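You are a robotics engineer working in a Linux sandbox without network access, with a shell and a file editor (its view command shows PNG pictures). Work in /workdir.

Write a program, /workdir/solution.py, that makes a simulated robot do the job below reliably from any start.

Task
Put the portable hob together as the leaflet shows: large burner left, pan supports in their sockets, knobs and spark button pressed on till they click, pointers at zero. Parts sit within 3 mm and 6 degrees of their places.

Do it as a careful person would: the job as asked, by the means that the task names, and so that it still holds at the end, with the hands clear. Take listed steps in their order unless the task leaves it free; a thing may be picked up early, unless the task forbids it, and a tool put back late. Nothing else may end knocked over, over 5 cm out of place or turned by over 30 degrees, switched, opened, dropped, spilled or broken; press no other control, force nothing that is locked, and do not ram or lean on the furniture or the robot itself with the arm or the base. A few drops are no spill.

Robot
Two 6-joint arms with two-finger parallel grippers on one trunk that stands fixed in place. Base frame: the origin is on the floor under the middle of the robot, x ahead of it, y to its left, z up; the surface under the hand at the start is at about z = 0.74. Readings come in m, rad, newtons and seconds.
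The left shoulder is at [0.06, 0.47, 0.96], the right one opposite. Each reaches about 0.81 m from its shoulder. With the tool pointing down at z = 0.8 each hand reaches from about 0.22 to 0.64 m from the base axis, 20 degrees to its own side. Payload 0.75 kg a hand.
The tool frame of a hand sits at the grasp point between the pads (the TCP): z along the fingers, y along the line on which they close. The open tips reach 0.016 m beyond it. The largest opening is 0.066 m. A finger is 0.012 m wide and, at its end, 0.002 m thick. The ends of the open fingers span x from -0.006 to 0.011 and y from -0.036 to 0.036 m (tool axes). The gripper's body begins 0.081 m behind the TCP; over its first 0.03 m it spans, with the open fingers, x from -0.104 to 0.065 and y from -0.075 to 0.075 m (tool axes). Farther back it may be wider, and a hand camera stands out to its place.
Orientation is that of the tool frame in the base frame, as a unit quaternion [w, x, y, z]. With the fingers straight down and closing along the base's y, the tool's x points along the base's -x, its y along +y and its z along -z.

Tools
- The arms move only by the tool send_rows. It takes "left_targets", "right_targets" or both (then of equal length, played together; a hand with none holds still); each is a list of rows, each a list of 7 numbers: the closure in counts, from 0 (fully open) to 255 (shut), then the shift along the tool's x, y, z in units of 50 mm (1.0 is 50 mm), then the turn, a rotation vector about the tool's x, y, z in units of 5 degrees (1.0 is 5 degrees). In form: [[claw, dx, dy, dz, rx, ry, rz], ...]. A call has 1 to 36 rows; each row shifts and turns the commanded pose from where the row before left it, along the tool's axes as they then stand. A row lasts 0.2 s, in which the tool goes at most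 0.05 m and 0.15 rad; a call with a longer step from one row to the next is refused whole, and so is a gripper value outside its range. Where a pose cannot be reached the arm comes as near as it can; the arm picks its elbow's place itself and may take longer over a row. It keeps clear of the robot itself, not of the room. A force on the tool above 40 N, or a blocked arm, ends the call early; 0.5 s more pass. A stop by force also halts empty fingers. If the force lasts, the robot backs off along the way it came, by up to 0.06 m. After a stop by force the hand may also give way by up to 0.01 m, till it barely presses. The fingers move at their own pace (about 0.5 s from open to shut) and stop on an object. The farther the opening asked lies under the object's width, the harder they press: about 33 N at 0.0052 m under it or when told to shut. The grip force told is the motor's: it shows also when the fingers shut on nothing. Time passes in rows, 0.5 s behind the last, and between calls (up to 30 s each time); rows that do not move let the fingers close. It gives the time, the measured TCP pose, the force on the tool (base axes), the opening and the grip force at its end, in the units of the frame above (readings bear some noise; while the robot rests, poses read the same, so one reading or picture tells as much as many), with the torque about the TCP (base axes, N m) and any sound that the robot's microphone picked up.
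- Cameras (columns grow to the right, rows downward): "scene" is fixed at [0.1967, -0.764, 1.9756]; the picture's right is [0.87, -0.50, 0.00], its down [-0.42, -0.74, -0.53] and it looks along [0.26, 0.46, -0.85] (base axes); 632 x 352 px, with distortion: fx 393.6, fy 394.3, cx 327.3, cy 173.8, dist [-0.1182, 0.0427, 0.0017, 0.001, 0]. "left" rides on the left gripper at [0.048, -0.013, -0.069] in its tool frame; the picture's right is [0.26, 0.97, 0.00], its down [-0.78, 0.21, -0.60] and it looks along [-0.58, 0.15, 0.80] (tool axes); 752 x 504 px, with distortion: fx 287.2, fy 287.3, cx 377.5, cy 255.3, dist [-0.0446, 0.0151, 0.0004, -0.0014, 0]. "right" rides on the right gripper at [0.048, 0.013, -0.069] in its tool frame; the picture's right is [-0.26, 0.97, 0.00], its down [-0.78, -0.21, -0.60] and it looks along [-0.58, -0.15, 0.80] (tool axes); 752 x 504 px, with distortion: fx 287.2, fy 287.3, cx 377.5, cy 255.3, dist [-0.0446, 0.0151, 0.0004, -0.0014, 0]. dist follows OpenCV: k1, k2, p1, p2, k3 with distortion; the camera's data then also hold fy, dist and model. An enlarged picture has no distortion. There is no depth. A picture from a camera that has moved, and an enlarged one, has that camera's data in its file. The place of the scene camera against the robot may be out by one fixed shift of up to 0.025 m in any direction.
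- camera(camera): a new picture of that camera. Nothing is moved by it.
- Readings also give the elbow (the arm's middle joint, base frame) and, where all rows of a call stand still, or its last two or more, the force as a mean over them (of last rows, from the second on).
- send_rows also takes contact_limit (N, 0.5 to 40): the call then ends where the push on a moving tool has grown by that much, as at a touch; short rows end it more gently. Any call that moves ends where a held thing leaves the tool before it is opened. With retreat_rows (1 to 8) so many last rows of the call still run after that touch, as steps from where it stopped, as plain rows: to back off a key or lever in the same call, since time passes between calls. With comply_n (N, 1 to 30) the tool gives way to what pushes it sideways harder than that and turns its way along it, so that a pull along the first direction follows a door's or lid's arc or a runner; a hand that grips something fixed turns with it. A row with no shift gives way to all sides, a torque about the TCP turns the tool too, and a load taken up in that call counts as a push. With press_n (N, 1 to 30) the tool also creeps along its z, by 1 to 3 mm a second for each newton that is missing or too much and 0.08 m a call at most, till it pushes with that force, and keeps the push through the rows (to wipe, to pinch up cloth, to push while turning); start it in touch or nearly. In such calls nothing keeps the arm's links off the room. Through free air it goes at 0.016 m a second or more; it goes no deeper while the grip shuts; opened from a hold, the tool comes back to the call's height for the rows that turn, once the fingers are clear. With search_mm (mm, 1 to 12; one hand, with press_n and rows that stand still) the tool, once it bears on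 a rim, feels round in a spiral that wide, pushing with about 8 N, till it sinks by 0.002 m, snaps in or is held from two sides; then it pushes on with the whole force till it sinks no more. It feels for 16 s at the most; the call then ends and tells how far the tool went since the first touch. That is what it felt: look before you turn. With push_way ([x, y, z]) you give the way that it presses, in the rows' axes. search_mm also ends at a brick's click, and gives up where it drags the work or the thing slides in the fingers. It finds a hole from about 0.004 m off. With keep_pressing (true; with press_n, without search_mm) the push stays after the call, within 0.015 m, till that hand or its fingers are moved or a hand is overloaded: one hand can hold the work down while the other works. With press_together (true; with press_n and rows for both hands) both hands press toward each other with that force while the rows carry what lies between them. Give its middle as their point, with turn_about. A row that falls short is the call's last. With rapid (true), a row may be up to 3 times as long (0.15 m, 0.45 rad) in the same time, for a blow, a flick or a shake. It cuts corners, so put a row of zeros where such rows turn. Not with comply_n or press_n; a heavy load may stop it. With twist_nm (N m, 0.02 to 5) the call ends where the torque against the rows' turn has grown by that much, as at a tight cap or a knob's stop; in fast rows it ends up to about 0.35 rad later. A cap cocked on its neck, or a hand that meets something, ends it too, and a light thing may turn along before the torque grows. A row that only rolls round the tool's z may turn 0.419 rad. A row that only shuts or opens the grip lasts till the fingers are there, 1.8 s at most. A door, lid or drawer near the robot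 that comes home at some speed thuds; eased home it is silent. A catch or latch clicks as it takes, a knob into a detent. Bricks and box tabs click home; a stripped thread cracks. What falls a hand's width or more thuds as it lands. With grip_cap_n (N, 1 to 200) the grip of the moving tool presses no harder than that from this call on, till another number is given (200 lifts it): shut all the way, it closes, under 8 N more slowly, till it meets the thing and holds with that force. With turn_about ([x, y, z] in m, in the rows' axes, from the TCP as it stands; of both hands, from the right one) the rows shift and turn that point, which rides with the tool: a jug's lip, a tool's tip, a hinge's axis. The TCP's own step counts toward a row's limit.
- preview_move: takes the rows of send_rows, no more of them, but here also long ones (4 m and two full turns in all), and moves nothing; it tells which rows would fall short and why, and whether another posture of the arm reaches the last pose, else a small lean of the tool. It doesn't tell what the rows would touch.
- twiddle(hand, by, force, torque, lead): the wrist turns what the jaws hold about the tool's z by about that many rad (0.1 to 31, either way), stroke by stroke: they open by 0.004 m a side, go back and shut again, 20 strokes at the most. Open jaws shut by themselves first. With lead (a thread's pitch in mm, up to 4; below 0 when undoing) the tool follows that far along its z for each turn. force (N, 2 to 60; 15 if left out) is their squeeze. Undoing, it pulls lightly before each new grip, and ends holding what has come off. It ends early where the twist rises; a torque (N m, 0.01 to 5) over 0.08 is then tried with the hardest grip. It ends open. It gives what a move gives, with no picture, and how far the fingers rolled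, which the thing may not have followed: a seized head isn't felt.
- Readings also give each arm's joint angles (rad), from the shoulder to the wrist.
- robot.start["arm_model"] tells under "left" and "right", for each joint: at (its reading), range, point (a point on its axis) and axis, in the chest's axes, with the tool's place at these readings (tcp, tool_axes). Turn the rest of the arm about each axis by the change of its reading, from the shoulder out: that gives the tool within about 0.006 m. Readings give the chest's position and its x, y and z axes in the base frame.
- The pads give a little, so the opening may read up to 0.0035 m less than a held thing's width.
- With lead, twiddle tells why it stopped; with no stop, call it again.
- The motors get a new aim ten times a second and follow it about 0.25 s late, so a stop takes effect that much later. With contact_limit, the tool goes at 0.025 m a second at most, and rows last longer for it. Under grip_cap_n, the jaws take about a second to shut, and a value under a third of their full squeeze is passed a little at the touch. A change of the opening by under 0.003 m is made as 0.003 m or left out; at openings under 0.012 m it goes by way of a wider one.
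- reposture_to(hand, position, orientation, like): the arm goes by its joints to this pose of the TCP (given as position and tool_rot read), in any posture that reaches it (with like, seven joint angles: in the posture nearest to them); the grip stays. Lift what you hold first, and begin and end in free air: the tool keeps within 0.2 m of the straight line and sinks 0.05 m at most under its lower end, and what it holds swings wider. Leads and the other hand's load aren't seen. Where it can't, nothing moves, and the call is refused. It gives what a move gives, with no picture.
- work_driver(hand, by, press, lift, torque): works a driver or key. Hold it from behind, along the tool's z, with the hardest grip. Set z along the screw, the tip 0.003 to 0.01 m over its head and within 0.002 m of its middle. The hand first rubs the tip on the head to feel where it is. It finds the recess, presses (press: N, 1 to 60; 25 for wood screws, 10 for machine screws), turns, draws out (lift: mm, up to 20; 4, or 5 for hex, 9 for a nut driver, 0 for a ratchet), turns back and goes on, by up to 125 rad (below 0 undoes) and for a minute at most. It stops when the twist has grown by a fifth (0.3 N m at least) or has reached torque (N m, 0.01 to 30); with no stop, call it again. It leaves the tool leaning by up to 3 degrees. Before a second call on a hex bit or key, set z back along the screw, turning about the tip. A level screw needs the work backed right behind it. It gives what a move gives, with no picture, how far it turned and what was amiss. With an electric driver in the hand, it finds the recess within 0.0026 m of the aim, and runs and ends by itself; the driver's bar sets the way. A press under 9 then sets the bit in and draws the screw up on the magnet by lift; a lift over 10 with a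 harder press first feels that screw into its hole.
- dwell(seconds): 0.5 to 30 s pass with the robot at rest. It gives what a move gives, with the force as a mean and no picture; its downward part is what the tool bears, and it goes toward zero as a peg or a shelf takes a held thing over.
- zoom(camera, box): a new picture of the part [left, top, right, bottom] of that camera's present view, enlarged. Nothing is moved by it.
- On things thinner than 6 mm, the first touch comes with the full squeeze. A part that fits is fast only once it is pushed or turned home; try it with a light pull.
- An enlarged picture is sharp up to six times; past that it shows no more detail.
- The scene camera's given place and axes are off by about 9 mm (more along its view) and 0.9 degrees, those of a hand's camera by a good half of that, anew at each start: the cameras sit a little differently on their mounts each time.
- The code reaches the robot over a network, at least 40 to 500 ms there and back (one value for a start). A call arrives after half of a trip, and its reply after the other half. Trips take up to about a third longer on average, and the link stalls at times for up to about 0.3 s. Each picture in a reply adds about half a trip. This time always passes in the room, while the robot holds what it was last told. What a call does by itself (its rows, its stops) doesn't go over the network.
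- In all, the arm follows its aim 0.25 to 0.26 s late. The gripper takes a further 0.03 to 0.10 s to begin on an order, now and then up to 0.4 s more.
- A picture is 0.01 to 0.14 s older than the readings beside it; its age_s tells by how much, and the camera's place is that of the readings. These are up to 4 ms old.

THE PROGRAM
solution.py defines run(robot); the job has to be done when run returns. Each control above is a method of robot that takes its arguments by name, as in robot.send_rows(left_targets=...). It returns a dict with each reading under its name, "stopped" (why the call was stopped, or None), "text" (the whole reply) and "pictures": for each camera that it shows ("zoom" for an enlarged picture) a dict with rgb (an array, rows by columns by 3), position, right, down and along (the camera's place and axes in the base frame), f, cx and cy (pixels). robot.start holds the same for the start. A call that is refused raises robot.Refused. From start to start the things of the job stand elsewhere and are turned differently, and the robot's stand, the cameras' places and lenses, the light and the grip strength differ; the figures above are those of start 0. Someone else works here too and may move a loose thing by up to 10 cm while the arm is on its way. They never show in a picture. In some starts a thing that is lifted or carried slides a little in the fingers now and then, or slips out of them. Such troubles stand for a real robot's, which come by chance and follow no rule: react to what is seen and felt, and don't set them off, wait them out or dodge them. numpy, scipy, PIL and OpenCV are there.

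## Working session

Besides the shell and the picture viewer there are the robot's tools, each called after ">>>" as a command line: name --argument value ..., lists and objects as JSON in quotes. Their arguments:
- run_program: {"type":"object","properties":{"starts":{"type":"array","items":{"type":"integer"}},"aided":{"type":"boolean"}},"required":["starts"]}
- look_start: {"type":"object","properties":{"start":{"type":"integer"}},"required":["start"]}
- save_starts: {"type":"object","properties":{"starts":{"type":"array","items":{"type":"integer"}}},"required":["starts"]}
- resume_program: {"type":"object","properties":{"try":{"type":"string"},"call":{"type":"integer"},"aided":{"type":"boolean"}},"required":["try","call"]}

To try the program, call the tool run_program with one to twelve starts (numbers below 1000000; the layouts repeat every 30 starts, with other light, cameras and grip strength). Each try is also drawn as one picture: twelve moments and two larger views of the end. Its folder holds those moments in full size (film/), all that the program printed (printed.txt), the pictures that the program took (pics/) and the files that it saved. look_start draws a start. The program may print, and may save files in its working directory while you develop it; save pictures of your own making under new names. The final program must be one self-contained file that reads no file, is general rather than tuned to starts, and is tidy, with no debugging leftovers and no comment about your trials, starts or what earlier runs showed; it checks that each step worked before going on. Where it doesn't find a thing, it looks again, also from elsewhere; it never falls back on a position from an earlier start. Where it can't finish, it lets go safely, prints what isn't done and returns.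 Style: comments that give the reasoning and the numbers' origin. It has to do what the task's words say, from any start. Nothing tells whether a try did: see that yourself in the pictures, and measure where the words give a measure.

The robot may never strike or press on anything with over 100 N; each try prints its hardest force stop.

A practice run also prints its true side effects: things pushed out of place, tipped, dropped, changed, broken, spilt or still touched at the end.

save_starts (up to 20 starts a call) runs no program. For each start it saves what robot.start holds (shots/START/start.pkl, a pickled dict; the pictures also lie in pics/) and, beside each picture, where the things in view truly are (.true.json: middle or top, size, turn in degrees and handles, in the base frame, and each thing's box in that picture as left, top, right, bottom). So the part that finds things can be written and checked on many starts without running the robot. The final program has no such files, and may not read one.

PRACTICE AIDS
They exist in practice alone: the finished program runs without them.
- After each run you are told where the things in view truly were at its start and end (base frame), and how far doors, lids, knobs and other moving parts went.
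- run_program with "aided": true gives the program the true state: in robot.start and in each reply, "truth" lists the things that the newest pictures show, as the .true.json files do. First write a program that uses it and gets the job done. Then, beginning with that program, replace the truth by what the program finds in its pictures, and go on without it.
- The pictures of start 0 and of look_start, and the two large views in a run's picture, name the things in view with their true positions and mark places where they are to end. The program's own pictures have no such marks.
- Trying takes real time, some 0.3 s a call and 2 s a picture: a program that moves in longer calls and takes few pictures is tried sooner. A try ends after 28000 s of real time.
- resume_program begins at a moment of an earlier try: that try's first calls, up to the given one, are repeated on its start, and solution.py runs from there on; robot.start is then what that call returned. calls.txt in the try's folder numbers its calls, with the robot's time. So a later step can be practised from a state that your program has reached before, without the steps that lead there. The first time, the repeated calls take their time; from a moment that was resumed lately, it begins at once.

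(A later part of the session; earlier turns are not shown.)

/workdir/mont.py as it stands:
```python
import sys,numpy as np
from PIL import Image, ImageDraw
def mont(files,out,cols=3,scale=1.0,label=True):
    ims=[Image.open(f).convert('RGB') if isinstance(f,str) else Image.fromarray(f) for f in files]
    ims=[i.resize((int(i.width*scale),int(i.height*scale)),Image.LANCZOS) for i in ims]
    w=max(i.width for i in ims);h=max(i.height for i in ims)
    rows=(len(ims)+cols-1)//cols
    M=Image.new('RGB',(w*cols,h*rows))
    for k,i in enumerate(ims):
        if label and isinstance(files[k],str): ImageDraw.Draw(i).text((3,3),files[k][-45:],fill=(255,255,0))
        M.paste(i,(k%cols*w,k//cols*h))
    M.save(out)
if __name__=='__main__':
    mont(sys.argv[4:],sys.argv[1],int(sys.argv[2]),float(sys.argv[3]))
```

View /workdir/v/m.png

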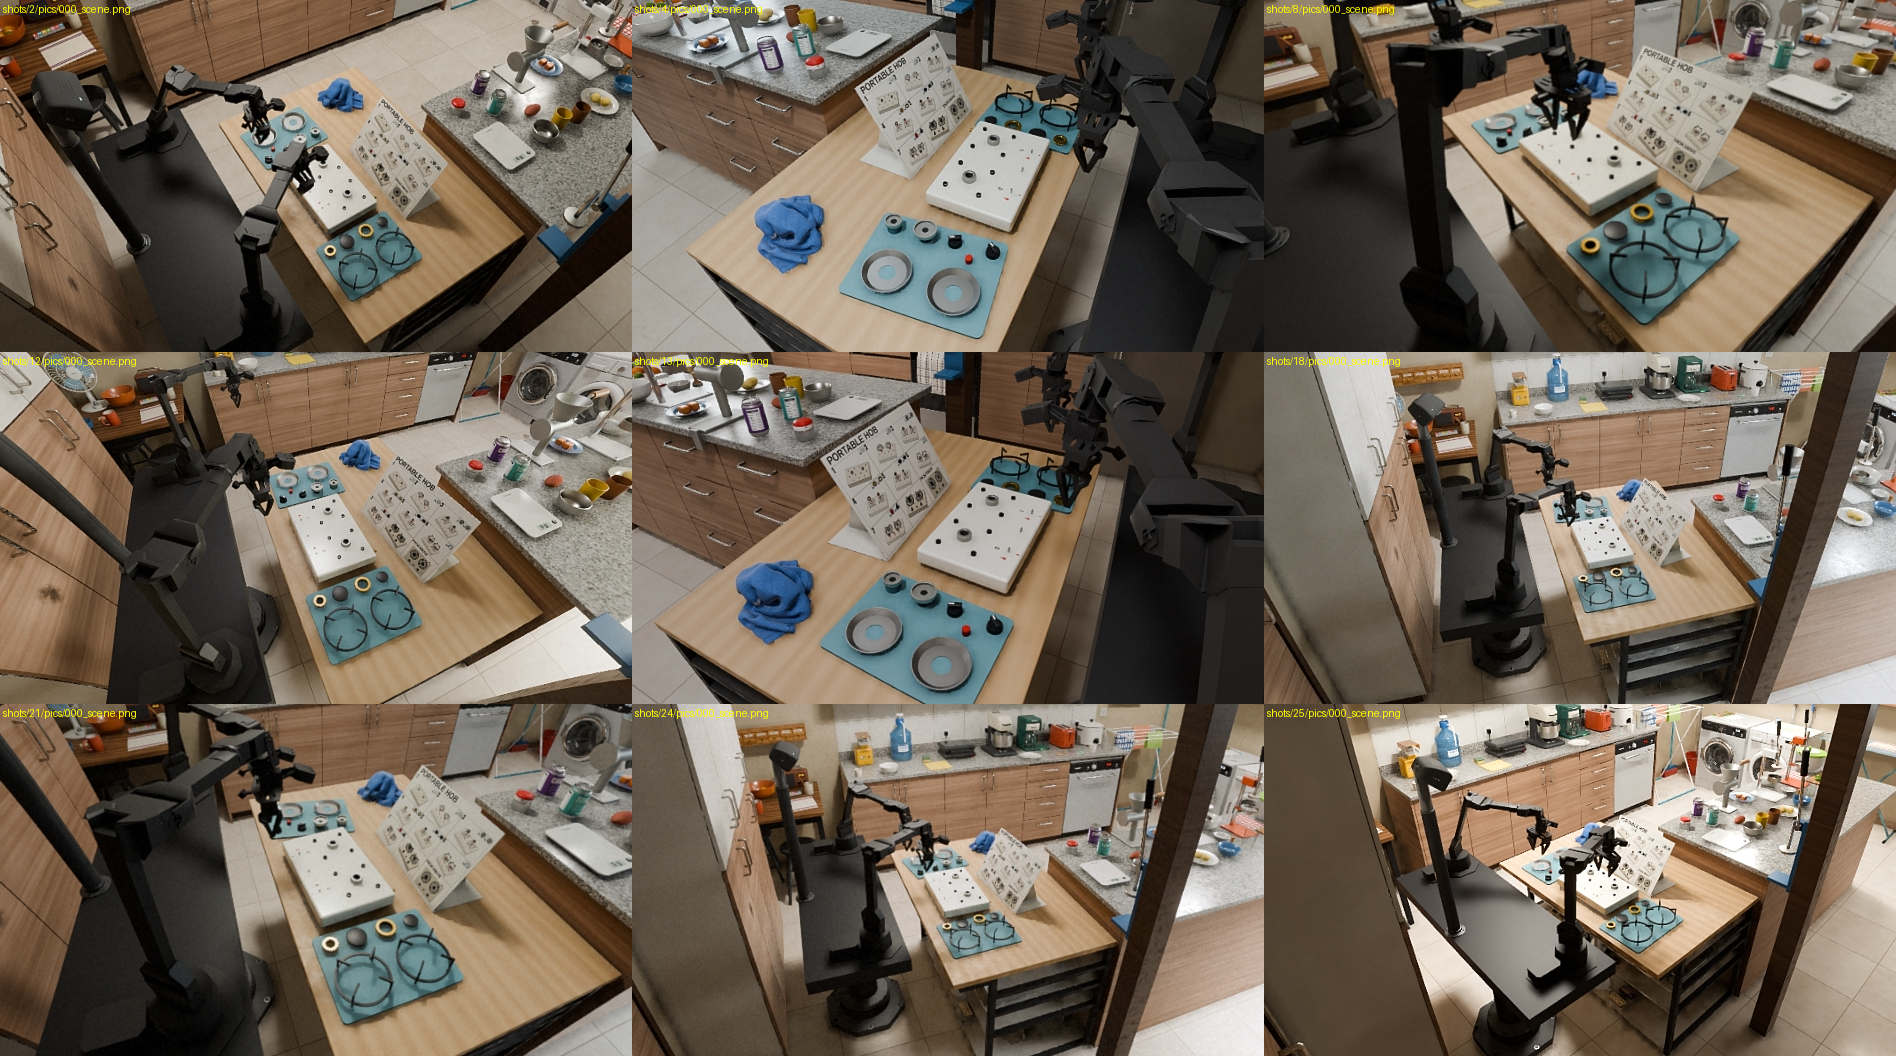

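View /workdir/v/m2.png

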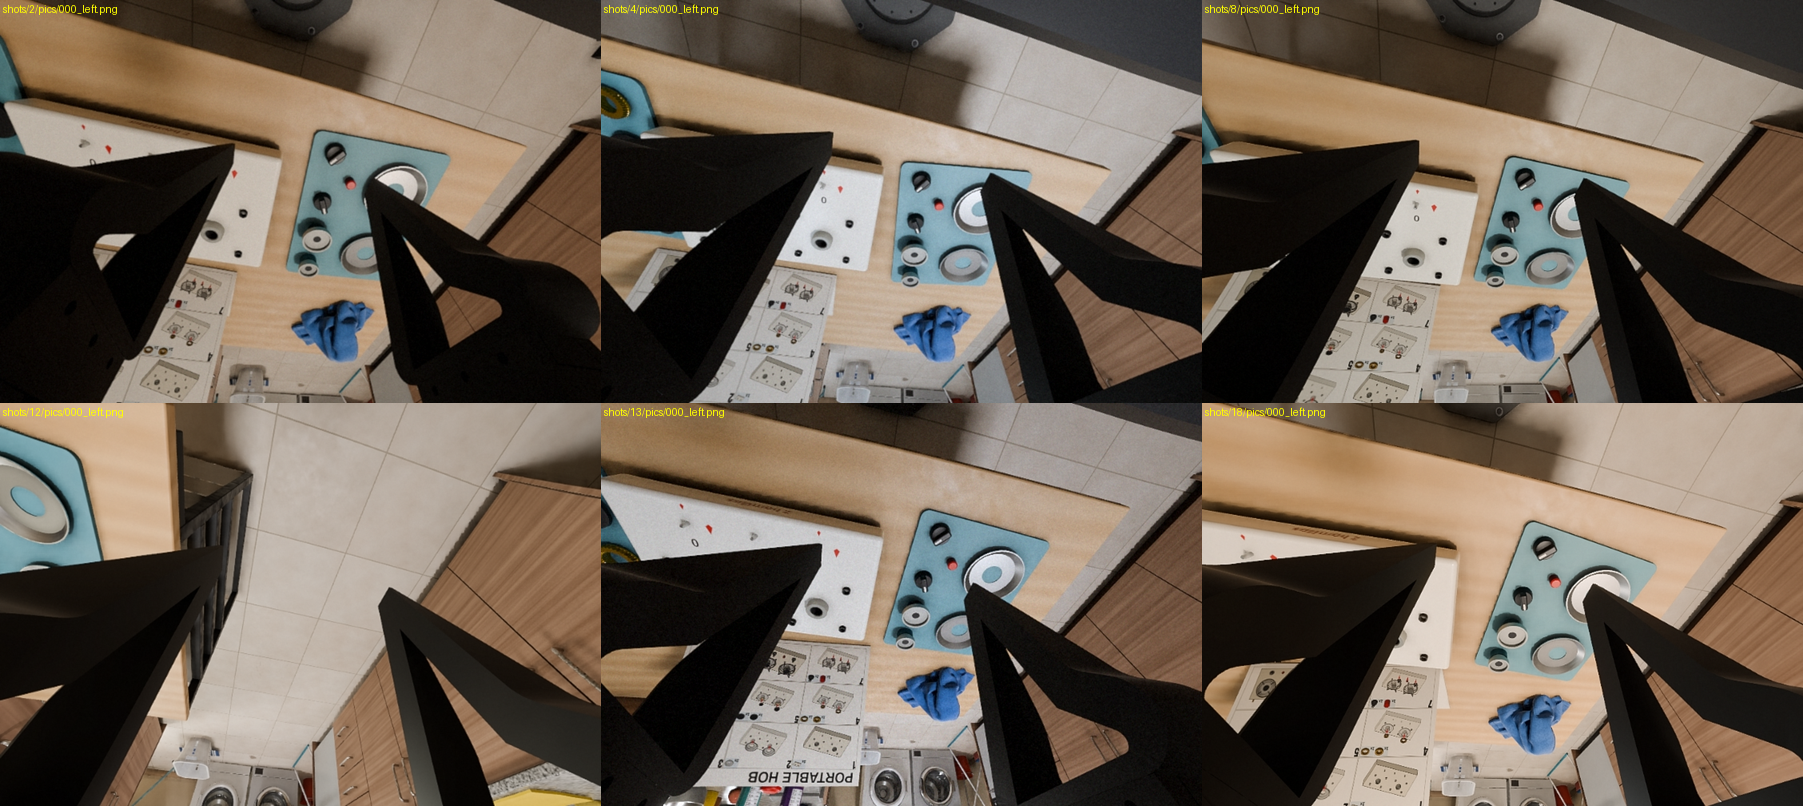

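```bash
cd /workdir; cat > mounts.py <<'E'
import json,pickle,numpy as np,sys
from scipy.spatial.transform import Rotation as Rot
np.set_printoptions(precision=3,suppress=True,linewidth=200)
for s in range(40):
    st=pickle.load(open(f'shots/{s}/start.pkl','rb'))
    o=f'{s:2d} '
    for h in ['left','right']:
        q=st[h+'_tool_rot'];R=Rot.from_quat([*q[1:],q[0]]).as_matrix();p=np.array(st[h+'_position']);c=st['pictures'][h]
        o+=f" | {p} {R.T@(c['position']-p)} {R.T@c['along']}"
    print(o, c['f'],c['cx'],c['dist'][0])
E
python3 mounts.py
cat > solution.py <<'E'
import numpy as np, pickle
from PIL import Image
def run(robot):
    print(dir(robot))
    r=robot.zoom(camera='scene',box=[220,80,345,210])
    print(r['text'], {k:v for k,v in r['pictures']['zoom'].items() if k!='rgb'}, r['pictures']['zoom']['rgb'].shape)
    r=robot.zoom(camera='scene',box=[225,90,290,150])
    r=robot.zoom(camera='scene',box=[280,70,345,130])
    r=robot.zoom(camera='scene',box=[280,120,420,240])
    r=robot.zoom(camera='scene',box=[180,200,390,340])
    r=robot.zoom(camera='left',box=[0,300,330,504])
    r=robot.zoom(camera='right',box=[330,300,650,504])
    print(r['text'], {k:v for k,v in r['pictures']['zoom'].items() if k!='rgb'}, r['pictures']['zoom']['rgb'].shape)
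    r=robot.camera(camera='right')
    print(r['text'],r.keys())
    r=robot.send_rows(left_targets=[[0,0,0,0.2,0,0,0]]*2)
    print(r['text'],r.keys(),r['pictures'].keys())
    r=robot.dwell(seconds=0.5)
    print(r['text'],r.keys(),r['pictures'].keys())
    r=robot.preview_move(left_targets=[[0,-5,0,0.2,0,0,0],[0,-5,0,0,0,0,0]])
    print(r['text'],r.keys())
E
```

```text
 0  | [0.337 0.104 1.03 ] [ 0.048 -0.012 -0.069] [-0.575  0.153  0.804] | [ 0.364 -0.203  1.016] [ 0.047  0.013 -0.07 ] [-0.575 -0.154  0.804] 287.2 377.5 -0.0446
 1  | [0.335 0.11  1.02 ] [ 0.048 -0.013 -0.069] [-0.577  0.154  0.802] | [ 0.37  -0.193  1.026] [ 0.048  0.013 -0.07 ] [-0.577 -0.152  0.803] 287.2 377.5 -0.0446
 2  | [0.346 0.067 1.033] [ 0.047 -0.011 -0.067] [-0.577  0.154  0.802] | [ 0.361 -0.209  1.036] [ 0.047  0.013 -0.07 ] [-0.576 -0.153  0.803] 287.2 377.5 -0.0446
 3  | [0.333 0.117 0.979] [ 0.046 -0.013 -0.069] [-0.575  0.154  0.803] | [ 0.393 -0.237  1.021] [ 0.048  0.012 -0.07 ] [-0.577 -0.153  0.803] 287.2 377.5 -0.0446
 4  | [0.28  0.071 1.057] [ 0.049 -0.012 -0.069] [-0.577  0.153  0.802] | [ 0.356 -0.219  1.072] [ 0.048  0.013 -0.07 ] [-0.577 -0.154  0.802] 287.2 377.5 -0.0446
 5  | [0.335 0.112 1.049] [ 0.048 -0.013 -0.069] [-0.576  0.154  0.803] | [ 0.342 -0.24   1.096] [ 0.048  0.013 -0.07 ] [-0.575 -0.151  0.804] 287.2 377.5 -0.0446
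 6  | [0.332 0.119 1.025] [ 0.049 -0.013 -0.069] [-0.577  0.153  0.802] | [ 0.305 -0.178  1.093] [ 0.048  0.013 -0.07 ] [-0.578 -0.152  0.802] 287.2 377.5 -0.0446
 7  | [0.335 0.111 1.046] [ 0.047 -0.014 -0.069] [-0.576  0.154  0.803] | [ 0.37  -0.247  1.065] [ 0.049  0.012 -0.071] [-0.577 -0.152  0.803] 287.2 377.5 -0.0446
 8  | [0.282 0.056 1.043] [ 0.047 -0.012 -0.069] [-0.577  0.152  0.803] | [ 0.423 -0.223  0.979] [ 0.047  0.012 -0.07 ] [-0.576 -0.154  0.803] 287.2 377.5 -0.0446
 9  | [0.34  0.093 0.979] [ 0.048 -0.011 -0.068] [-0.578  0.154  0.801] | [ 0.348 -0.231  1.082] [ 0.048  0.013 -0.07 ] [-0.577 -0.154  0.802] 287.2 377.5 -0.0446
10  | [0.341 0.09  0.979] [ 0.046 -0.013 -0.069] [-0.576  0.154  0.803] | [ 0.355 -0.22   1.033] [ 0.048  0.012 -0.07 ] [-0.577 -0.153  0.803] 287.2 377.5 -0.0446
11  | [0.344 0.072 0.978] [ 0.047 -0.012 -0.069] [-0.576  0.154  0.803] | [ 0.261 -0.125  1.096] [ 0.047  0.013 -0.07 ] [-0.576 -0.151  0.803] 287.2 377.5 -0.0446
12  | [0.356 0.679 1.032] [ 0.049 -0.014 -0.069] [-0.576  0.152  0.803] | [ 0.313 -0.164  1.087] [ 0.048  0.013 -0.07 ] [-0.576 -0.155  0.803] 287.2 377.5 -0.0446
13  | [0.286 0.036 1.058] [ 0.047 -0.012 -0.069] [-0.577  0.152  0.802] | [ 0.405 -0.352  1.023] [ 0.047  0.012 -0.07 ] [-0.576 -0.152  0.803] 287.2 377.5 -0.0446
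14  | [0.283 0.058 1.065] [ 0.048 -0.014 -0.069] [-0.574  0.15   0.805] | [ 0.26  -0.127  1.075] [ 0.048  0.012 -0.07 ] [-0.575 -0.157  0.803] 287.2 377.5 -0.0446
15  | [0.345 0.067 0.978] [ 0.048 -0.012 -0.069] [-0.576  0.154  0.802] | [ 0.422 -0.267  1.026] [ 0.047  0.013 -0.07 ] [-0.577 -0.152  0.802] 287.2 377.5 -0.0446
16  | [0.33  0.126 1.   ] [ 0.049 -0.013 -0.069] [-0.578  0.153  0.802] | [ 0.312 -0.165  1.071] [ 0.048  0.014 -0.07 ] [-0.577 -0.155  0.802] 287.2 377.5 -0.0446
17  | [0.333 0.119 0.979] [ 0.047 -0.012 -0.069] [-0.575  0.153  0.804] | [ 0.261 -0.124  1.099] [ 0.047  0.013 -0.07 ] [-0.577 -0.155  0.802] 287.2 377.5 -0.0446
18  | [0.335 0.112 1.029] [ 0.047 -0.012 -0.069] [-0.575  0.153  0.804] | [ 0.378 -0.176  0.979] [ 0.047  0.012 -0.07 ] [-0.575 -0.154  0.804] 287.2 377.5 -0.0446
19  | [0.348 0.054 0.978] [ 0.048 -0.011 -0.069] [-0.577  0.152  0.803] | [ 0.363 -0.206  1.02 ] [ 0.047  0.013 -0.07 ] [-0.576 -0.153  0.803] 287.2 377.5 -0.0446
20  | [0.339 0.097 1.002] [ 0.046 -0.013 -0.069] [-0.575  0.155  0.803] | [ 0.374 -0.24   1.004] [ 0.047  0.012 -0.07 ] [-0.576 -0.153  0.803] 287.2 377.5 -0.0446
21  | [0.336 0.107 0.979] [ 0.048 -0.014 -0.069] [-0.576  0.155  0.803] | [ 0.313 -0.163  1.038] [ 0.048  0.013 -0.07 ] [-0.577 -0.153  0.802] 287.2 377.5 -0.0446
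22  | [0.341 0.089 0.979] [ 0.047 -0.012 -0.069] [-0.575  0.151  0.804] | [ 0.358 -0.215  1.024] [ 0.048  0.012 -0.07 ] [-0.575 -0.154  0.803] 287.2 377.5 -0.0446
23  | [0.337 0.103 0.979] [ 0.049 -0.013 -0.069] [-0.577  0.153  0.802] | [ 0.357 -0.216  1.007] [ 0.049  0.013 -0.07 ] [-0.576 -0.156  0.802] 287.2 377.5 -0.0446
24  | [0.339 0.096 0.979] [ 0.047 -0.014 -0.069] [-0.577  0.152  0.803] | [ 0.35  -0.227  1.03 ] [ 0.048  0.012 -0.07 ] [-0.576 -0.153  0.803] 287.2 377.5 -0.0446
25  | [0.338 0.101 0.979] [ 0.049 -0.012 -0.069] [-0.576  0.154  0.803] | [ 0.404 -0.301  1.019] [ 0.048  0.013 -0.07 ] [-0.576 -0.154  0.803] 287.2 377.5 -0.0446
26  | [0.344 0.075 0.979] [ 0.048 -0.014 -0.069] [-0.576  0.152  0.803] | [ 0.336 -0.248  1.08 ] [ 0.049  0.012 -0.071] [-0.576 -0.155  0.803] 287.2 377.5 -0.0446
27  | [0.337 0.101 0.979] [ 0.047 -0.012 -0.069] [-0.577  0.154  0.802] | [ 0.435 -0.298  1.036] [ 0.052  0.014 -0.067] [-0.578 -0.154  0.802] 287.2 377.5 -0.0446
28  | [0.347 0.065 1.011] [ 0.047 -0.013 -0.069] [-0.578  0.153  0.802] | [ 0.365 -0.202  1.032] [ 0.048  0.012 -0.07 ] [-0.577 -0.155  0.802] 287.2 377.5 -0.0446
29  | [0.345 0.067 1.015] [ 0.048 -0.011 -0.069] [-0.577  0.153  0.802] | [ 0.318 -0.152  1.064] [ 0.047  0.013 -0.07 ] [-0.576 -0.153  0.803] 287.2 377.5 -0.0446
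30  | [0.283 0.054 1.042] [ 0.049 -0.014 -0.069] [-0.578  0.154  0.802] | [ 0.305 -0.178  1.11 ] [ 0.049  0.013 -0.07 ] [-0.577 -0.154  0.802] 287.2 377.5 -0.0446
31  | [0.337 0.104 1.011] [ 0.047 -0.013 -0.069] [-0.577  0.153  0.802] | [ 0.351 -0.225  1.037] [ 0.048  0.012 -0.07 ] [-0.578 -0.153  0.802] 287.2 377.5 -0.0446
32  | [0.331 0.123 1.034] [ 0.047 -0.012 -0.069] [-0.576  0.152  0.803] | [ 0.306 -0.178  1.066] [ 0.048  0.012 -0.07 ] [-0.576 -0.154  0.803] 287.2 377.5 -0.0446
33  | [0.391 0.145 0.979] [ 0.048 -0.013 -0.069] [-0.578  0.153  0.802] | [ 0.343 -0.239  1.049] [ 0.048  0.013 -0.07 ] [-0.576 -0.155  0.803] 287.2 377.5 -0.0446
34  | [0.337 0.103 0.979] [ 0.046 -0.012 -0.068] [-0.577  0.155  0.802] | [ 0.316 -0.158  1.056] [ 0.047  0.012 -0.07 ] [-0.577 -0.152  0.803] 287.2 377.5 -0.0446
35  | [0.346 0.067 0.979] [ 0.047 -0.012 -0.068] [-0.578  0.154  0.802] | [ 0.307 -0.174  1.091] [ 0.047  0.012 -0.07 ] [-0.577 -0.152  0.802] 287.2 377.5 -0.0446
36  | [0.334 0.114 1.027] [ 0.046 -0.013 -0.069] [-0.575  0.153  0.804] | [ 0.376 -0.234  1.045] [ 0.048  0.012 -0.07 ] [-0.575 -0.155  0.804] 287.2 377.5 -0.0446
37  | [0.341 0.088 1.006] [ 0.047 -0.014 -0.069] [-0.576  0.152  0.803] | [ 0.261 -0.125  1.073] [ 0.048  0.012 -0.071] [-0.575 -0.152  0.804] 287.2 377.5 -0.0446
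38  | [0.339 0.096 1.039] [ 0.049 -0.013 -0.069] [-0.576  0.153  0.803] | [ 0.305 -0.179  1.093] [ 0.048  0.013 -0.07 ] [-0.577 -0.153  0.802] 287.2 377.5 -0.0446
39  | [0.334 0.113 1.018] [ 0.047 -0.012 -0.069] [-0.577  0.153  0.802] | [ 0.343 -0.238  1.079] [ 0.047  0.013 -0.07 ] [-0.576 -0.155  0.802] 287.2 377.5 -0.0446
```

>>> run_program --starts '[13]'

```text
start 13: the program ran to its end; ended at 6 s after 11 calls; force stops 0; side effects: none; picture: runs/004_start13/film.png
truly, at the start (base frame, m): portable hob middle [0.501, -0.152, 0.776], turned -92.0 degrees; drip liner middle [0.434, 0.258, 0.755], turned -93.0 degrees; large burner head middle [0.542, 0.128, 0.765], turned -93.0 degrees; large flame ring middle [0.517, -0.408, 0.756], turned -90.0 degrees; large burner cap middle [0.429, -0.408, 0.754], turned -90.0 degrees; pan support middle [0.392, -0.532, 0.779], turned -90.0 degrees; drip liner middle [0.593, 0.25, 0.755], turned -93.0 degrees; small burner head middle [0.627, 0.123, 0.765], turned -93.0 degrees; small flame ring middle [0.352, -0.408, 0.756], turned -90.0 degrees; small burner cap middle [0.599, -0.408, 0.754], turned -90.0 degrees; pan support middle [0.562, -0.532, 0.779], turned -90.0 degrees; hob knob middle [0.467, 0.126, 0.761], turned -68.0 degrees; hob knob middle [0.372, 0.131, 0.761], turned -133.0 degrees; spark button middle [0.422, 0.169, 0.757], turned 177.0 degrees; pan support board middle [0.477, -0.49, 0.744], turned -90.0 degrees; drip liner board middle [0.511, 0.209, 0.752], turned -93.0 degrees
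truly, at the end (base frame, m): portable hob middle [0.501, -0.152, 0.776], turned -92.0 degrees; drip liner middle [0.434, 0.258, 0.755], turned -93.0 degrees; large burner head middle [0.542, 0.128, 0.765], turned -93.0 degrees; large flame ring middle [0.517, -0.408, 0.756], turned -90.0 degrees; large burner cap middle [0.429, -0.408, 0.754], turned -90.0 degrees; pan support middle [0.392, -0.532, 0.779], turned -90.0 degrees; drip liner middle [0.593, 0.25, 0.755], turned -93.0 degrees; small burner head middle [0.627, 0.123, 0.765], turned -93.0 degrees; small flame ring middle [0.352, -0.408, 0.756], turned -90.0 degrees; small burner cap middle [0.599, -0.408, 0.754], turned -90.0 degrees; pan support middle [0.562, -0.532, 0.779], turned -90.0 degrees; hob knob middle [0.467, 0.126, 0.761], turned -68.0 degrees; hob knob middle [0.372, 0.131, 0.761], turned -133.0 degrees; spark button middle [0.422, 0.169, 0.757], turned 177.0 degrees; pan support board middle [0.477, -0.49, 0.744], turned -90.0 degrees; drip liner board middle [0.511, 0.209, 0.752], turned -93.0 degrees
e: [0.19, 0.02, 0.01]
left_width: 0.0659
left_grasp_force: 0.1
left_joint angles: [1.091, 0.508, 0.0, 0.939, 0.0, 1.726, 1.084]
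left_elbow: [0.152, 0.294, 1.193]
right_position: [0.4053, -0.3523, 1.0229]
right_tool_rot: [-0.006, -0.001, 1.0, -0.003]
right_ft_force: [1.0, -0.8, 0.8]
right_ft_torque: [-0.04, -0.03, 0.02]
right_width: 0.0659
right_grasp_force: 0.0
right_joint angles: [0.328, 0.033, 0.0, 1.656, -0.002, 1.466, 0.325]
right_elbow: [0.1258, -0.448, 1.2577]
left joints allow a turn about the tool's z of: [4.014, -1.92]
chest position: [-0.0003, 0.0, 0.96]
chest axes: [[1.0, 0.0, 0.0], [0.0, 1.0, 0.0], [0.0, 0.0, 1.0]] dict_keys(['stopped', 'text', 'time_s', 'left_position', 'left_tool_rot', 'left_ft_force', 'left_ft_torque', 'left_width', 'left_grasp_force', 'left_joint angles', 'left_elbow', 'right_position', 'right_tool_rot', 'right_ft_force', 'right_ft_torque', 'right_width', 'right_grasp_force', 'right_joint angles', 'right_elbow', "left joints allow a turn about the tool's z of", 'chest position', 'chest axes', 'pictures']) dict_keys([])
time_s: 5.4
left_position: [0.2858, 0.0358, 1.0308]
left_tool_rot: [-0.007, 0.003, 1.0, 0.013]
left_ft_force: [2.9, -7.7, 2.0]
left_mean force: [3.9, -7.9, 2.03]
left_ft_torque: [0.09, -0.01, 0.02]
left_width: 0.0659
left_grasp_force: 0.1
left_joint angles: [1.091, 0.506, 0.0, 0.941, 0.002, 1.724, 1.084]
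left_elbow: [0.1512, 0.2949, 1.1929]
right_position: [0.4052, -0.3524, 1.0229]
right_tool_rot: [-0.006, -0.001, 1.0, -0.003]
right_ft_force: [0.9, 0.5, -0.1]
right_mean force: [0.68, 0.35, 0.23]
right_ft_torque: [-0.03, -0.03, 0.03]
right_width: 0.0659
right_grasp_force: 0.0
right_joint angles: [0.328, 0.033, 0.0, 1.656, -0.002, 1.466, 0.325]
right_elbow: [0.1258, -0.448, 1.2577]
chest position: [-0.0003, 0.0, 0.96]
chest axes: [[1.0, 0.0, 0.0], [0.0, 1.0, 0.0], [0.0, 0.0, 1.0]] dict_keys(['stopped', 'text', 'time_s', 'left_position', 'left_tool_rot', 'left_ft_force', 'left_mean force', 'left_ft_torque', 'left_width', 'left_grasp_force', 'left_joint angles', 'left_elbow', 'right_position', 'right_tool_rot', 'right_ft_force', 'right_mean force', 'right_ft_torque', 'right_width', 'right_grasp_force', 'right_joint angles', 'right_elbow', 'chest position', 'chest axes', 'pictures']) dict_keys([])
left hand would fall short: row 1, 2 (row 1: the arm is stretched; short by 0.157 m and 0.0 rad; no clear posture reaches the last pose from here) dict_keys(['stopped', 'text', 'left hand would fall short', 'pictures'])
```

```bash
cd /workdir; ls -R runs/004_start13 | head -60; head -c 2500 runs/004_start13/printed.txt; cat runs/004_start13/calls.txt
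```

```text
runs/004_start13:
calls.txt
film
film.png
pics
printed.txt
solution.py

runs/004_start13/film:
00_0s.png
01_0s.png
02_0s.png
03_5s.png
04_5s.png
05_5s.png
06_5s.png
07_5s.png
08_5s.png
09_6s.png
10_6s.png
11_6s.png

runs/004_start13/pics:
000_left.json
000_left.png
000_right.json
000_right.png
000_scene.json
000_scene.png
001_zoom.json
001_zoom.png
002_zoom.json
002_zoom.png
003_zoom.json
003_zoom.png
004_zoom.json
004_zoom.png
005_zoom.json
005_zoom.png
006_zoom.json
006_zoom.png
007_zoom.json
007_zoom.png
008_right.json
008_right.png
['Refused', '__class__', '__delattr__', '__dict__', '__dir__', '__doc__', '__eq__', '__firstlineno__', '__format__', '__ge__', '__getattr__', '__getattribute__', '__getstate__', '__gt__', '__hash__', '__init__', '__init_subclass__', '__le__', '__lt__', '__module__', '__ne__', '__new__', '__reduce__', '__reduce_ex__', '__repr__', '__setattr__', '__sizeof__', '__static_attributes__', '__str__', '__subclasshook__', '__weakref__', '_answer', '_n', 'start']
2.66 times; it has an f, cx and cy of its own {'position': array([0.2229, 0.6327, 1.3925]), 'right': array([-0.9072, -0.4207,  0.    ]), 'down': array([-0.2566,  0.5533, -0.7925]), 'along': array([ 0.3334, -0.7189, -0.6099]), 'f': 992.3, 'cx': 437.6, 'cy': 254.0, 'age_s': 0.023} (351, 632, 3)
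2.27 times; it has an f, cx and cy of its own {'position': array([ 0.3587, -0.3395,  1.0935]), 'right': array([ 0.2541,  0.9671, -0.0073]), 'down': array([ 0.7827, -0.2012,  0.589 ]), 'along': array([ 0.5682, -0.1553, -0.8081]), 'f': 652.1, 'cx': 109.8, 'cy': -91.2, 'age_s': 0.03} (503, 752, 3)
taken dict_keys(['stopped', 'text', 'taken', 'pictures'])
time_s: 4.1
left_position: [0.2858, 0.0357, 1.0305]
left_tool_rot: [-0.007, 0.003, 1.0, 0.013]
left_ft_force: [5.0, -10.5, 3.2]
left_ft_torque: [0.19, 0.02, 0.01]
left_width: 0.0659
left_grasp_force: 0.1
left_joint angles: [1.091, 0.508, 0.0, 0.939, 0.0, 1.726, 1.084]
left_elbow: [0.152, 0.294, 1.193]
right_position: [0.4053, -0.3523, 1.0229]
right_tool_rot: [-0.006, -0.001, 1.0, -0.003]
right_ft_force: [1.0, -0.8, 0.8]
right_ft_torque: [-0.04, -0.03, 0.02]
right_width: 0.0659
right_grasp_force: 0.0
right_joint angles: [0.328, 0.033, 0.0, 1.656, -0.002, 1.466, 0.325]
right_elbow: [0.1258, -0.448, 1.2577]
left joints allow a turn about the tool's z of: [4.014, -1.92]
chest position: [-0.0003, 0.0, 0.96]
chest axes: [[1.0, 0.0, 0.0], [0.0, 1.0, 0.0], [0.0, 0.0, 1.0]] dict_keys(['stopped', 'text', 'time_s', 'left_position', 'left_tool_rot', 'left_ft_force', 'left_ft_torque', 'left_width', 'left_grasp_force', 'left_joint angles', 'left_elbow', 'right_position', 'right_tool_rot', 'right_ft_force', 'right_ft_torque', 'right_width', 'right_grasp_force', 'right_joint angles', 'right_elbow', "left joints allow a turn about the tool's z of", 'chest position', 'chest axes', 'pictures']) dict_keys([])
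time_s: 5.4
left_position: [0.2858, 0.0358, 1.0308]
left_tool_rot: [-0.007, 0.003, 1.0, 0.013]
left_ft_force: [2.9, -7.7, 2.0]
left_mean force: [3.9, -7.9, 2.03]
left_ft_torque: [0.09, -1 0.2 s zoom
2 0.6 s zoom
3 0.9 s zoom
4 1.3 s zoom
5 1.6 s zoom
6 2.0 s zoom
7 2.4 s zoom
8 2.8 s camera
9 4.1 s send_rows
10 5.4 s dwell
11 5.7 s preview_move
```

```bash
cd /workdir; P=runs/004_start13/pics; python3 mont.py v/m.png 2 1.3 $P/001_zoom.png $P/004_zoom.png $P/005_zoom.png $P/002_zoom.png $P/006_zoom.png $P/007_zoom.png
```

```text
(no output)
```

View /workdir/v/m.png

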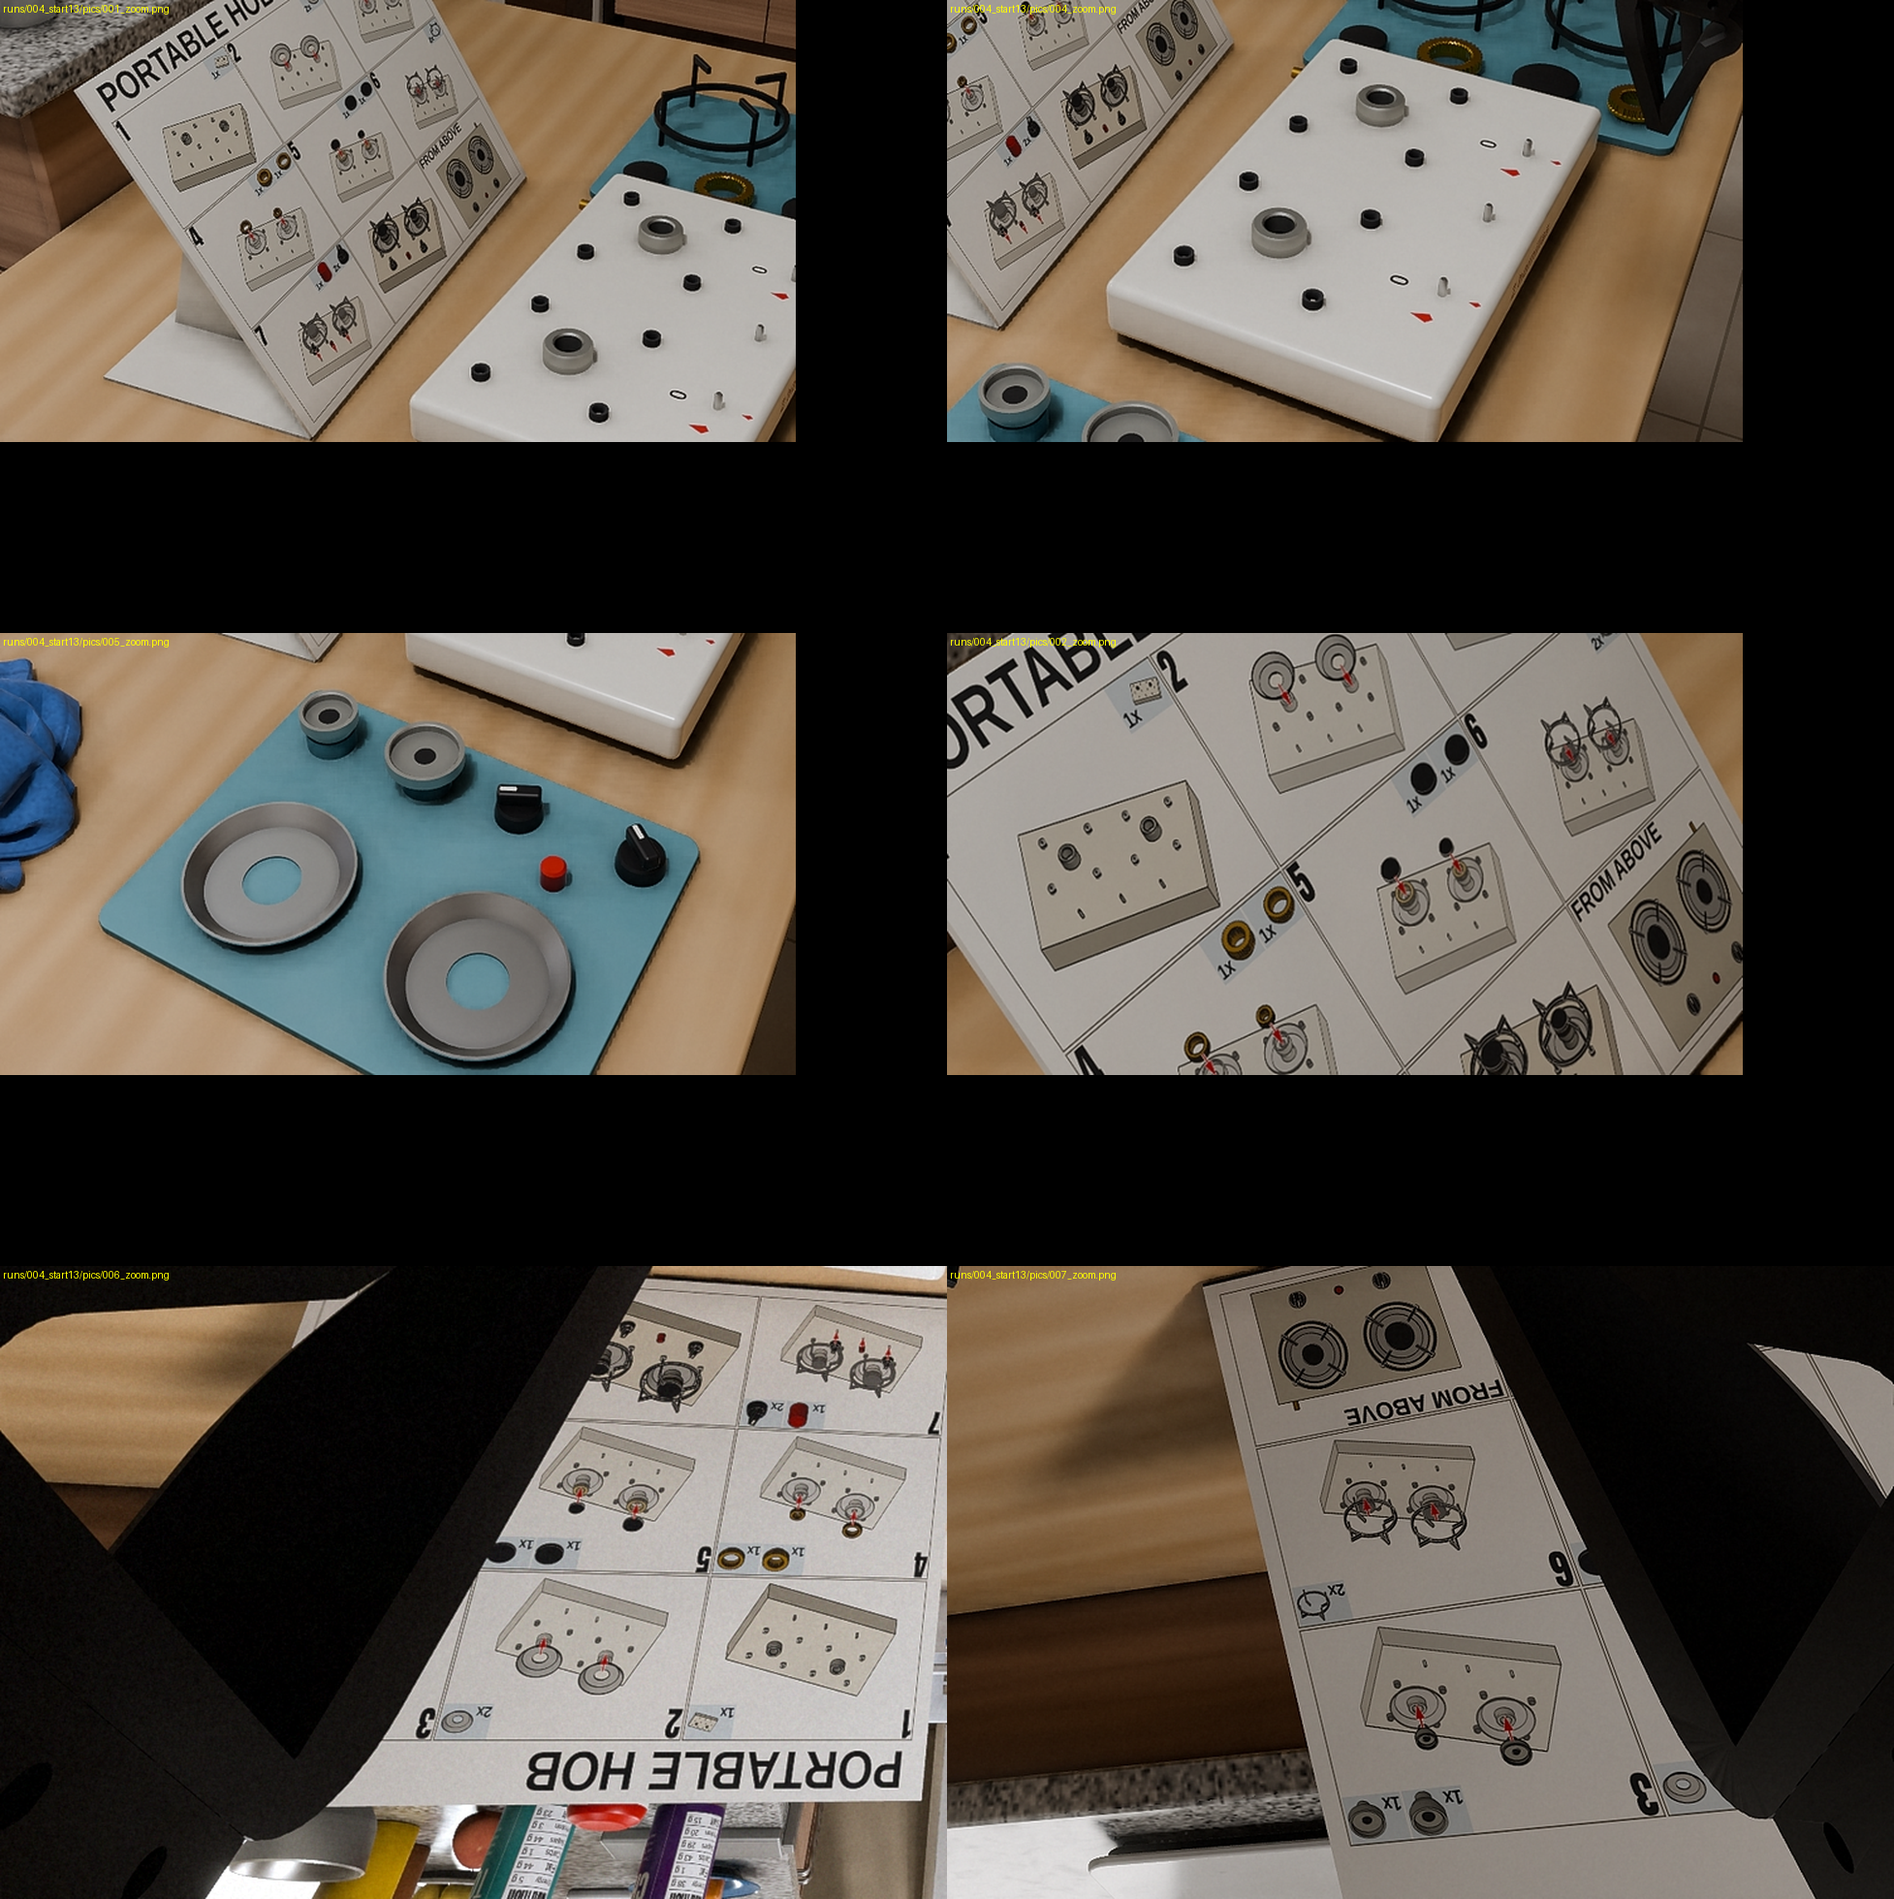

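View /workdir/runs/004_start13/film.png

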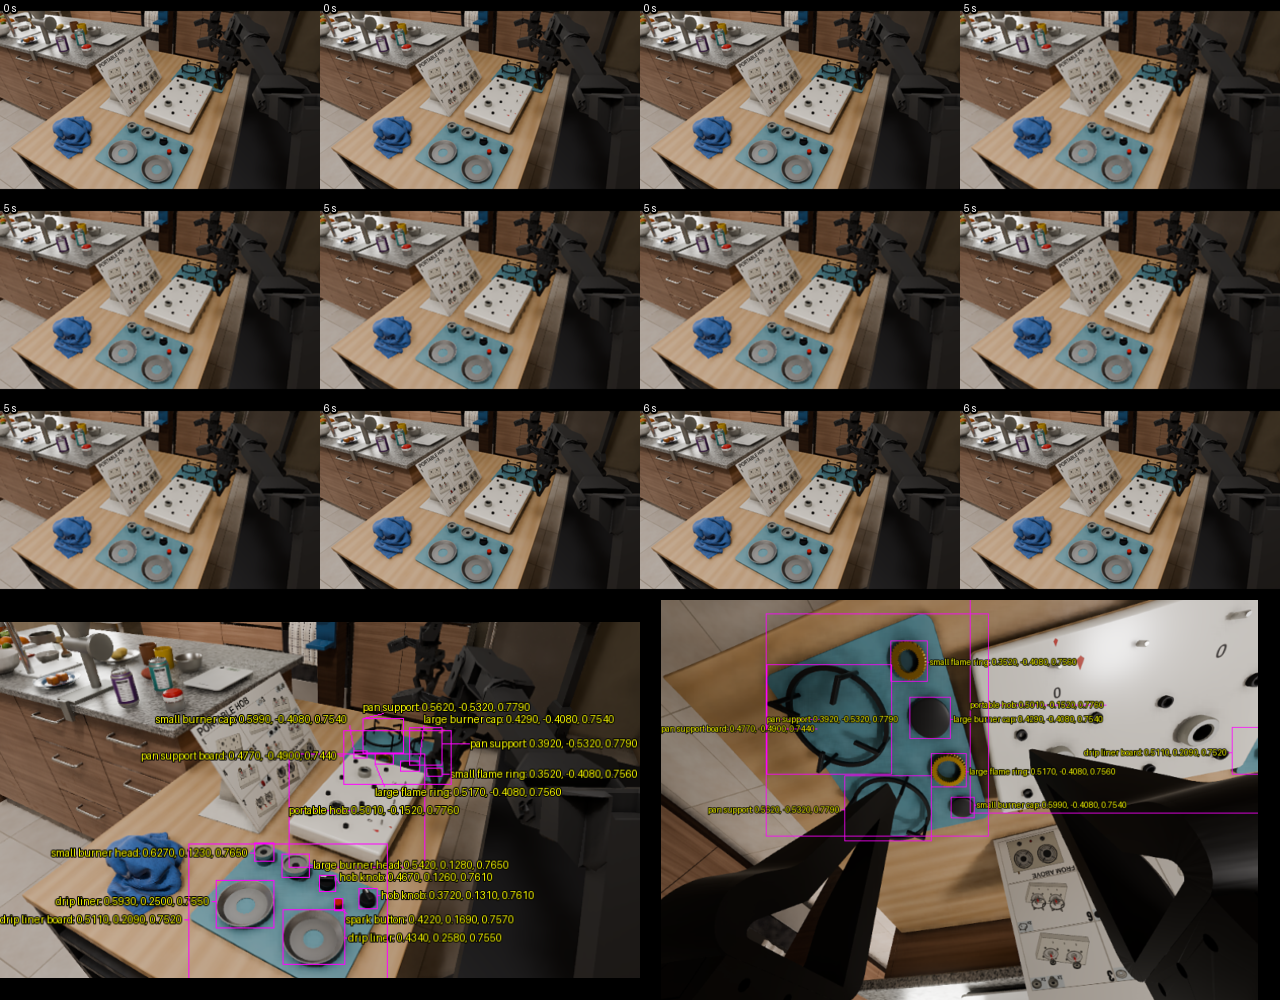

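```bash
cd /workdir; mkdir -p dev; cat > dev/x0.py <<'E'
import numpy as np, pickle
from scipy.spatial.transform import Rotation as Rot
np.set_printoptions(precision=4,suppress=True,linewidth=200)
def q2R(q): return Rot.from_quat([q[1],q[2],q[3],q[0]]).as_matrix()
def rv(v): return Rot.from_rotvec(v).as_matrix()
def lg(R): return Rot.from_matrix(R).as_rotvec()
DOWN=np.diag([-1.,1,-1])
def orient(az,tilt,roll):
    "tool z leans by tilt toward azimuth az; roll about tool z (0: camera on the near side)"
    return rv([0,0,np.radians(az)])@rv([0,-np.radians(tilt),0])@DOWN@rv([0,0,np.radians(roll)])
LOG=[]
class Arm:
    def __init__(s,robot,h):
        s.robot,s.h=robot,h; s.take(robot.start); s.cp,s.cR=s.p.copy(),s.R.copy(); s.claw=0
    def take(s,r):
        s.r=r; s.p=np.array(r[s.h+'_position']); s.R=q2R(r[s.h+'_tool_rot']); s.q=np.array(r[s.h+'_joint angles']); s.F=np.array(r[s.h+'_ft_force'])
    def go(s,p,R=None,v=0.03,w=0.12,hold=0,**kw):
        p=np.array(p,float); R=s.cR if R is None else R
        a=lg(s.cR.T@R); n=max(1,int(np.ceil(max(np.linalg.norm(p-s.cp)/v,np.linalg.norm(a)/w))))
        rows=[];Rk=s.cR
        for k in range(n):
            rows.append([s.claw,*(Rk.T@(p-s.cp)/n/0.05),*(np.degrees(a/n)/5)]); Rk=Rk@rv(a/n)
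        rows+=[[s.claw,0,0,0,0,0,0]]*hold
        rows=[[float(x) for x in r] for r in rows]
        for i in range(0,len(rows),36):
            r=s.robot.send_rows(**{s.h+'_targets':rows[i:i+36]},**kw)
        s.cp,s.cR=p,R; s.take(r)
        LOG.append(dict(kind='move',h=s.h,cp=s.cp,cR=s.cR,r={k:v for k,v in r.items() if k!='pictures'}))
        extra=[l for l in r['text'].split('\n') if not l.startswith(('left','right','chest','time'))or 'short' in l]
        print(s.h,'t',r['time_s'],'cmd',s.cp,'err mm',np.round((s.p-s.cp)*1e3,1),'deg',np.round(np.degrees(lg(s.R@s.cR.T)),1),'F',s.F,'q',s.q,r['stopped'] or '',extra or '')
        return r
    def pic(s,tag='',box=None,cam=None):
        cam=cam or s.h
        r=s.robot.camera(camera=cam) if box is None else s.robot.zoom(camera=cam,box=[int(b) for b in box])
        p=list(r['pictures'].values())[0]
        LOG.append(dict(kind='pic',h=s.h,cam=cam,tag=tag,box=box,pic=p,truth=r.get('truth'),r={k:v for k,v in s.r.items() if k!='pictures'}))
        return p
    def px(s,p,X):
        d=np.array(X)-p['position']; z=d@p['along']
        return np.array([p['cx']+p['f']*(d@p['right'])/z,p['cy']+p['f']*(d@p['down'])/z])
def save(): pickle.dump(LOG,open('log.pkl','wb'))
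E
cat dev/x0.py > solution.py; cat >> solution.py <<'E'
def run(robot):
    L,R=Arm(robot,'left'),Arm(robot,'right')
    try:
        L.go([0.35,0.35,1.0],hold=3)
        R.go([0.45,-0.2,0.95],orient(35,0,0),hold=3); R.pic('hob')
        for d in np.eye(3):
            for sgn in (1,-1):
                for k in range(6): R.go(R.cp+d*sgn*0.002,hold=1)
        R.go(R.cp,hold=10)
        for (p,o) in [([0.45,-0.1,0.92],(45,10,0)),([0.5,-0.2,0.9],(30,0,0)),([0.5,-0.2,0.9],(30,0,-60)),([0.52,-0.18,0.9],(30,10,-120)),
                      ([0.55,-0.15,0.92],(30,20,-165)),([0.58,-0.05,0.92],(35,35,-165)),([0.58,-0.05,0.98],(35,35,-165)),([0.5,-0.1,1.0],(35,35,-165)),([0.55,-0.2,0.86],(30,20,-165)),([0.45,-0.2,0.86],(30,20,-165)),([0.45,-0.1,0.88],(30,20,-165)),
                      ([0.45,-0.3,0.95],(10,20,-165)),([0.55,-0.4,0.88],(10,20,-165)),([0.42,-0.4,0.88],(10,20,-165)),([0.42,-0.48,0.9],(10,0,-90)),([0.42,-0.4,0.9],(0,0,0)),([0.35,-0.48,0.86],(0,20,0))]:
            R.go(p,orient(*o),hold=3); R.pic('hob')
        R.go([0.35,-0.4,1.0],orient(0,0,0))
        for (p,o) in [([0.45,0.2,0.88],(-30,0,0)),([0.5,0.3,0.86],(-30,0,0)),([0.5,0.2,0.85],(-30,20,0)),([0.55,0.2,0.86],(-30,20,90)),([0.55,0.2,0.86],(-30,25,165)),([0.45,0.2,0.86],(-30,25,165)),([0.45,0.25,1.0],(-30,25,165)),
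                      ([0.45,0.05,0.95],(-45,30,165)),([0.55,0.0,0.92],(-45,38,165)),([0.47,-0.02,0.87],(-45,25,165)),([0.45,0.0,0.9],(-45,20,90)),([0.42,0.0,0.9],(-45,15,0))]:
            L.go(p,orient(*o),hold=3); L.pic('hob')
        for c in (60,120,180,255):
            L.claw=c; L.go(L.cp,hold=4); L.pic('claw'); print(L.r['left_width'])
    finally: save()
E
```

```text
(no output)
```

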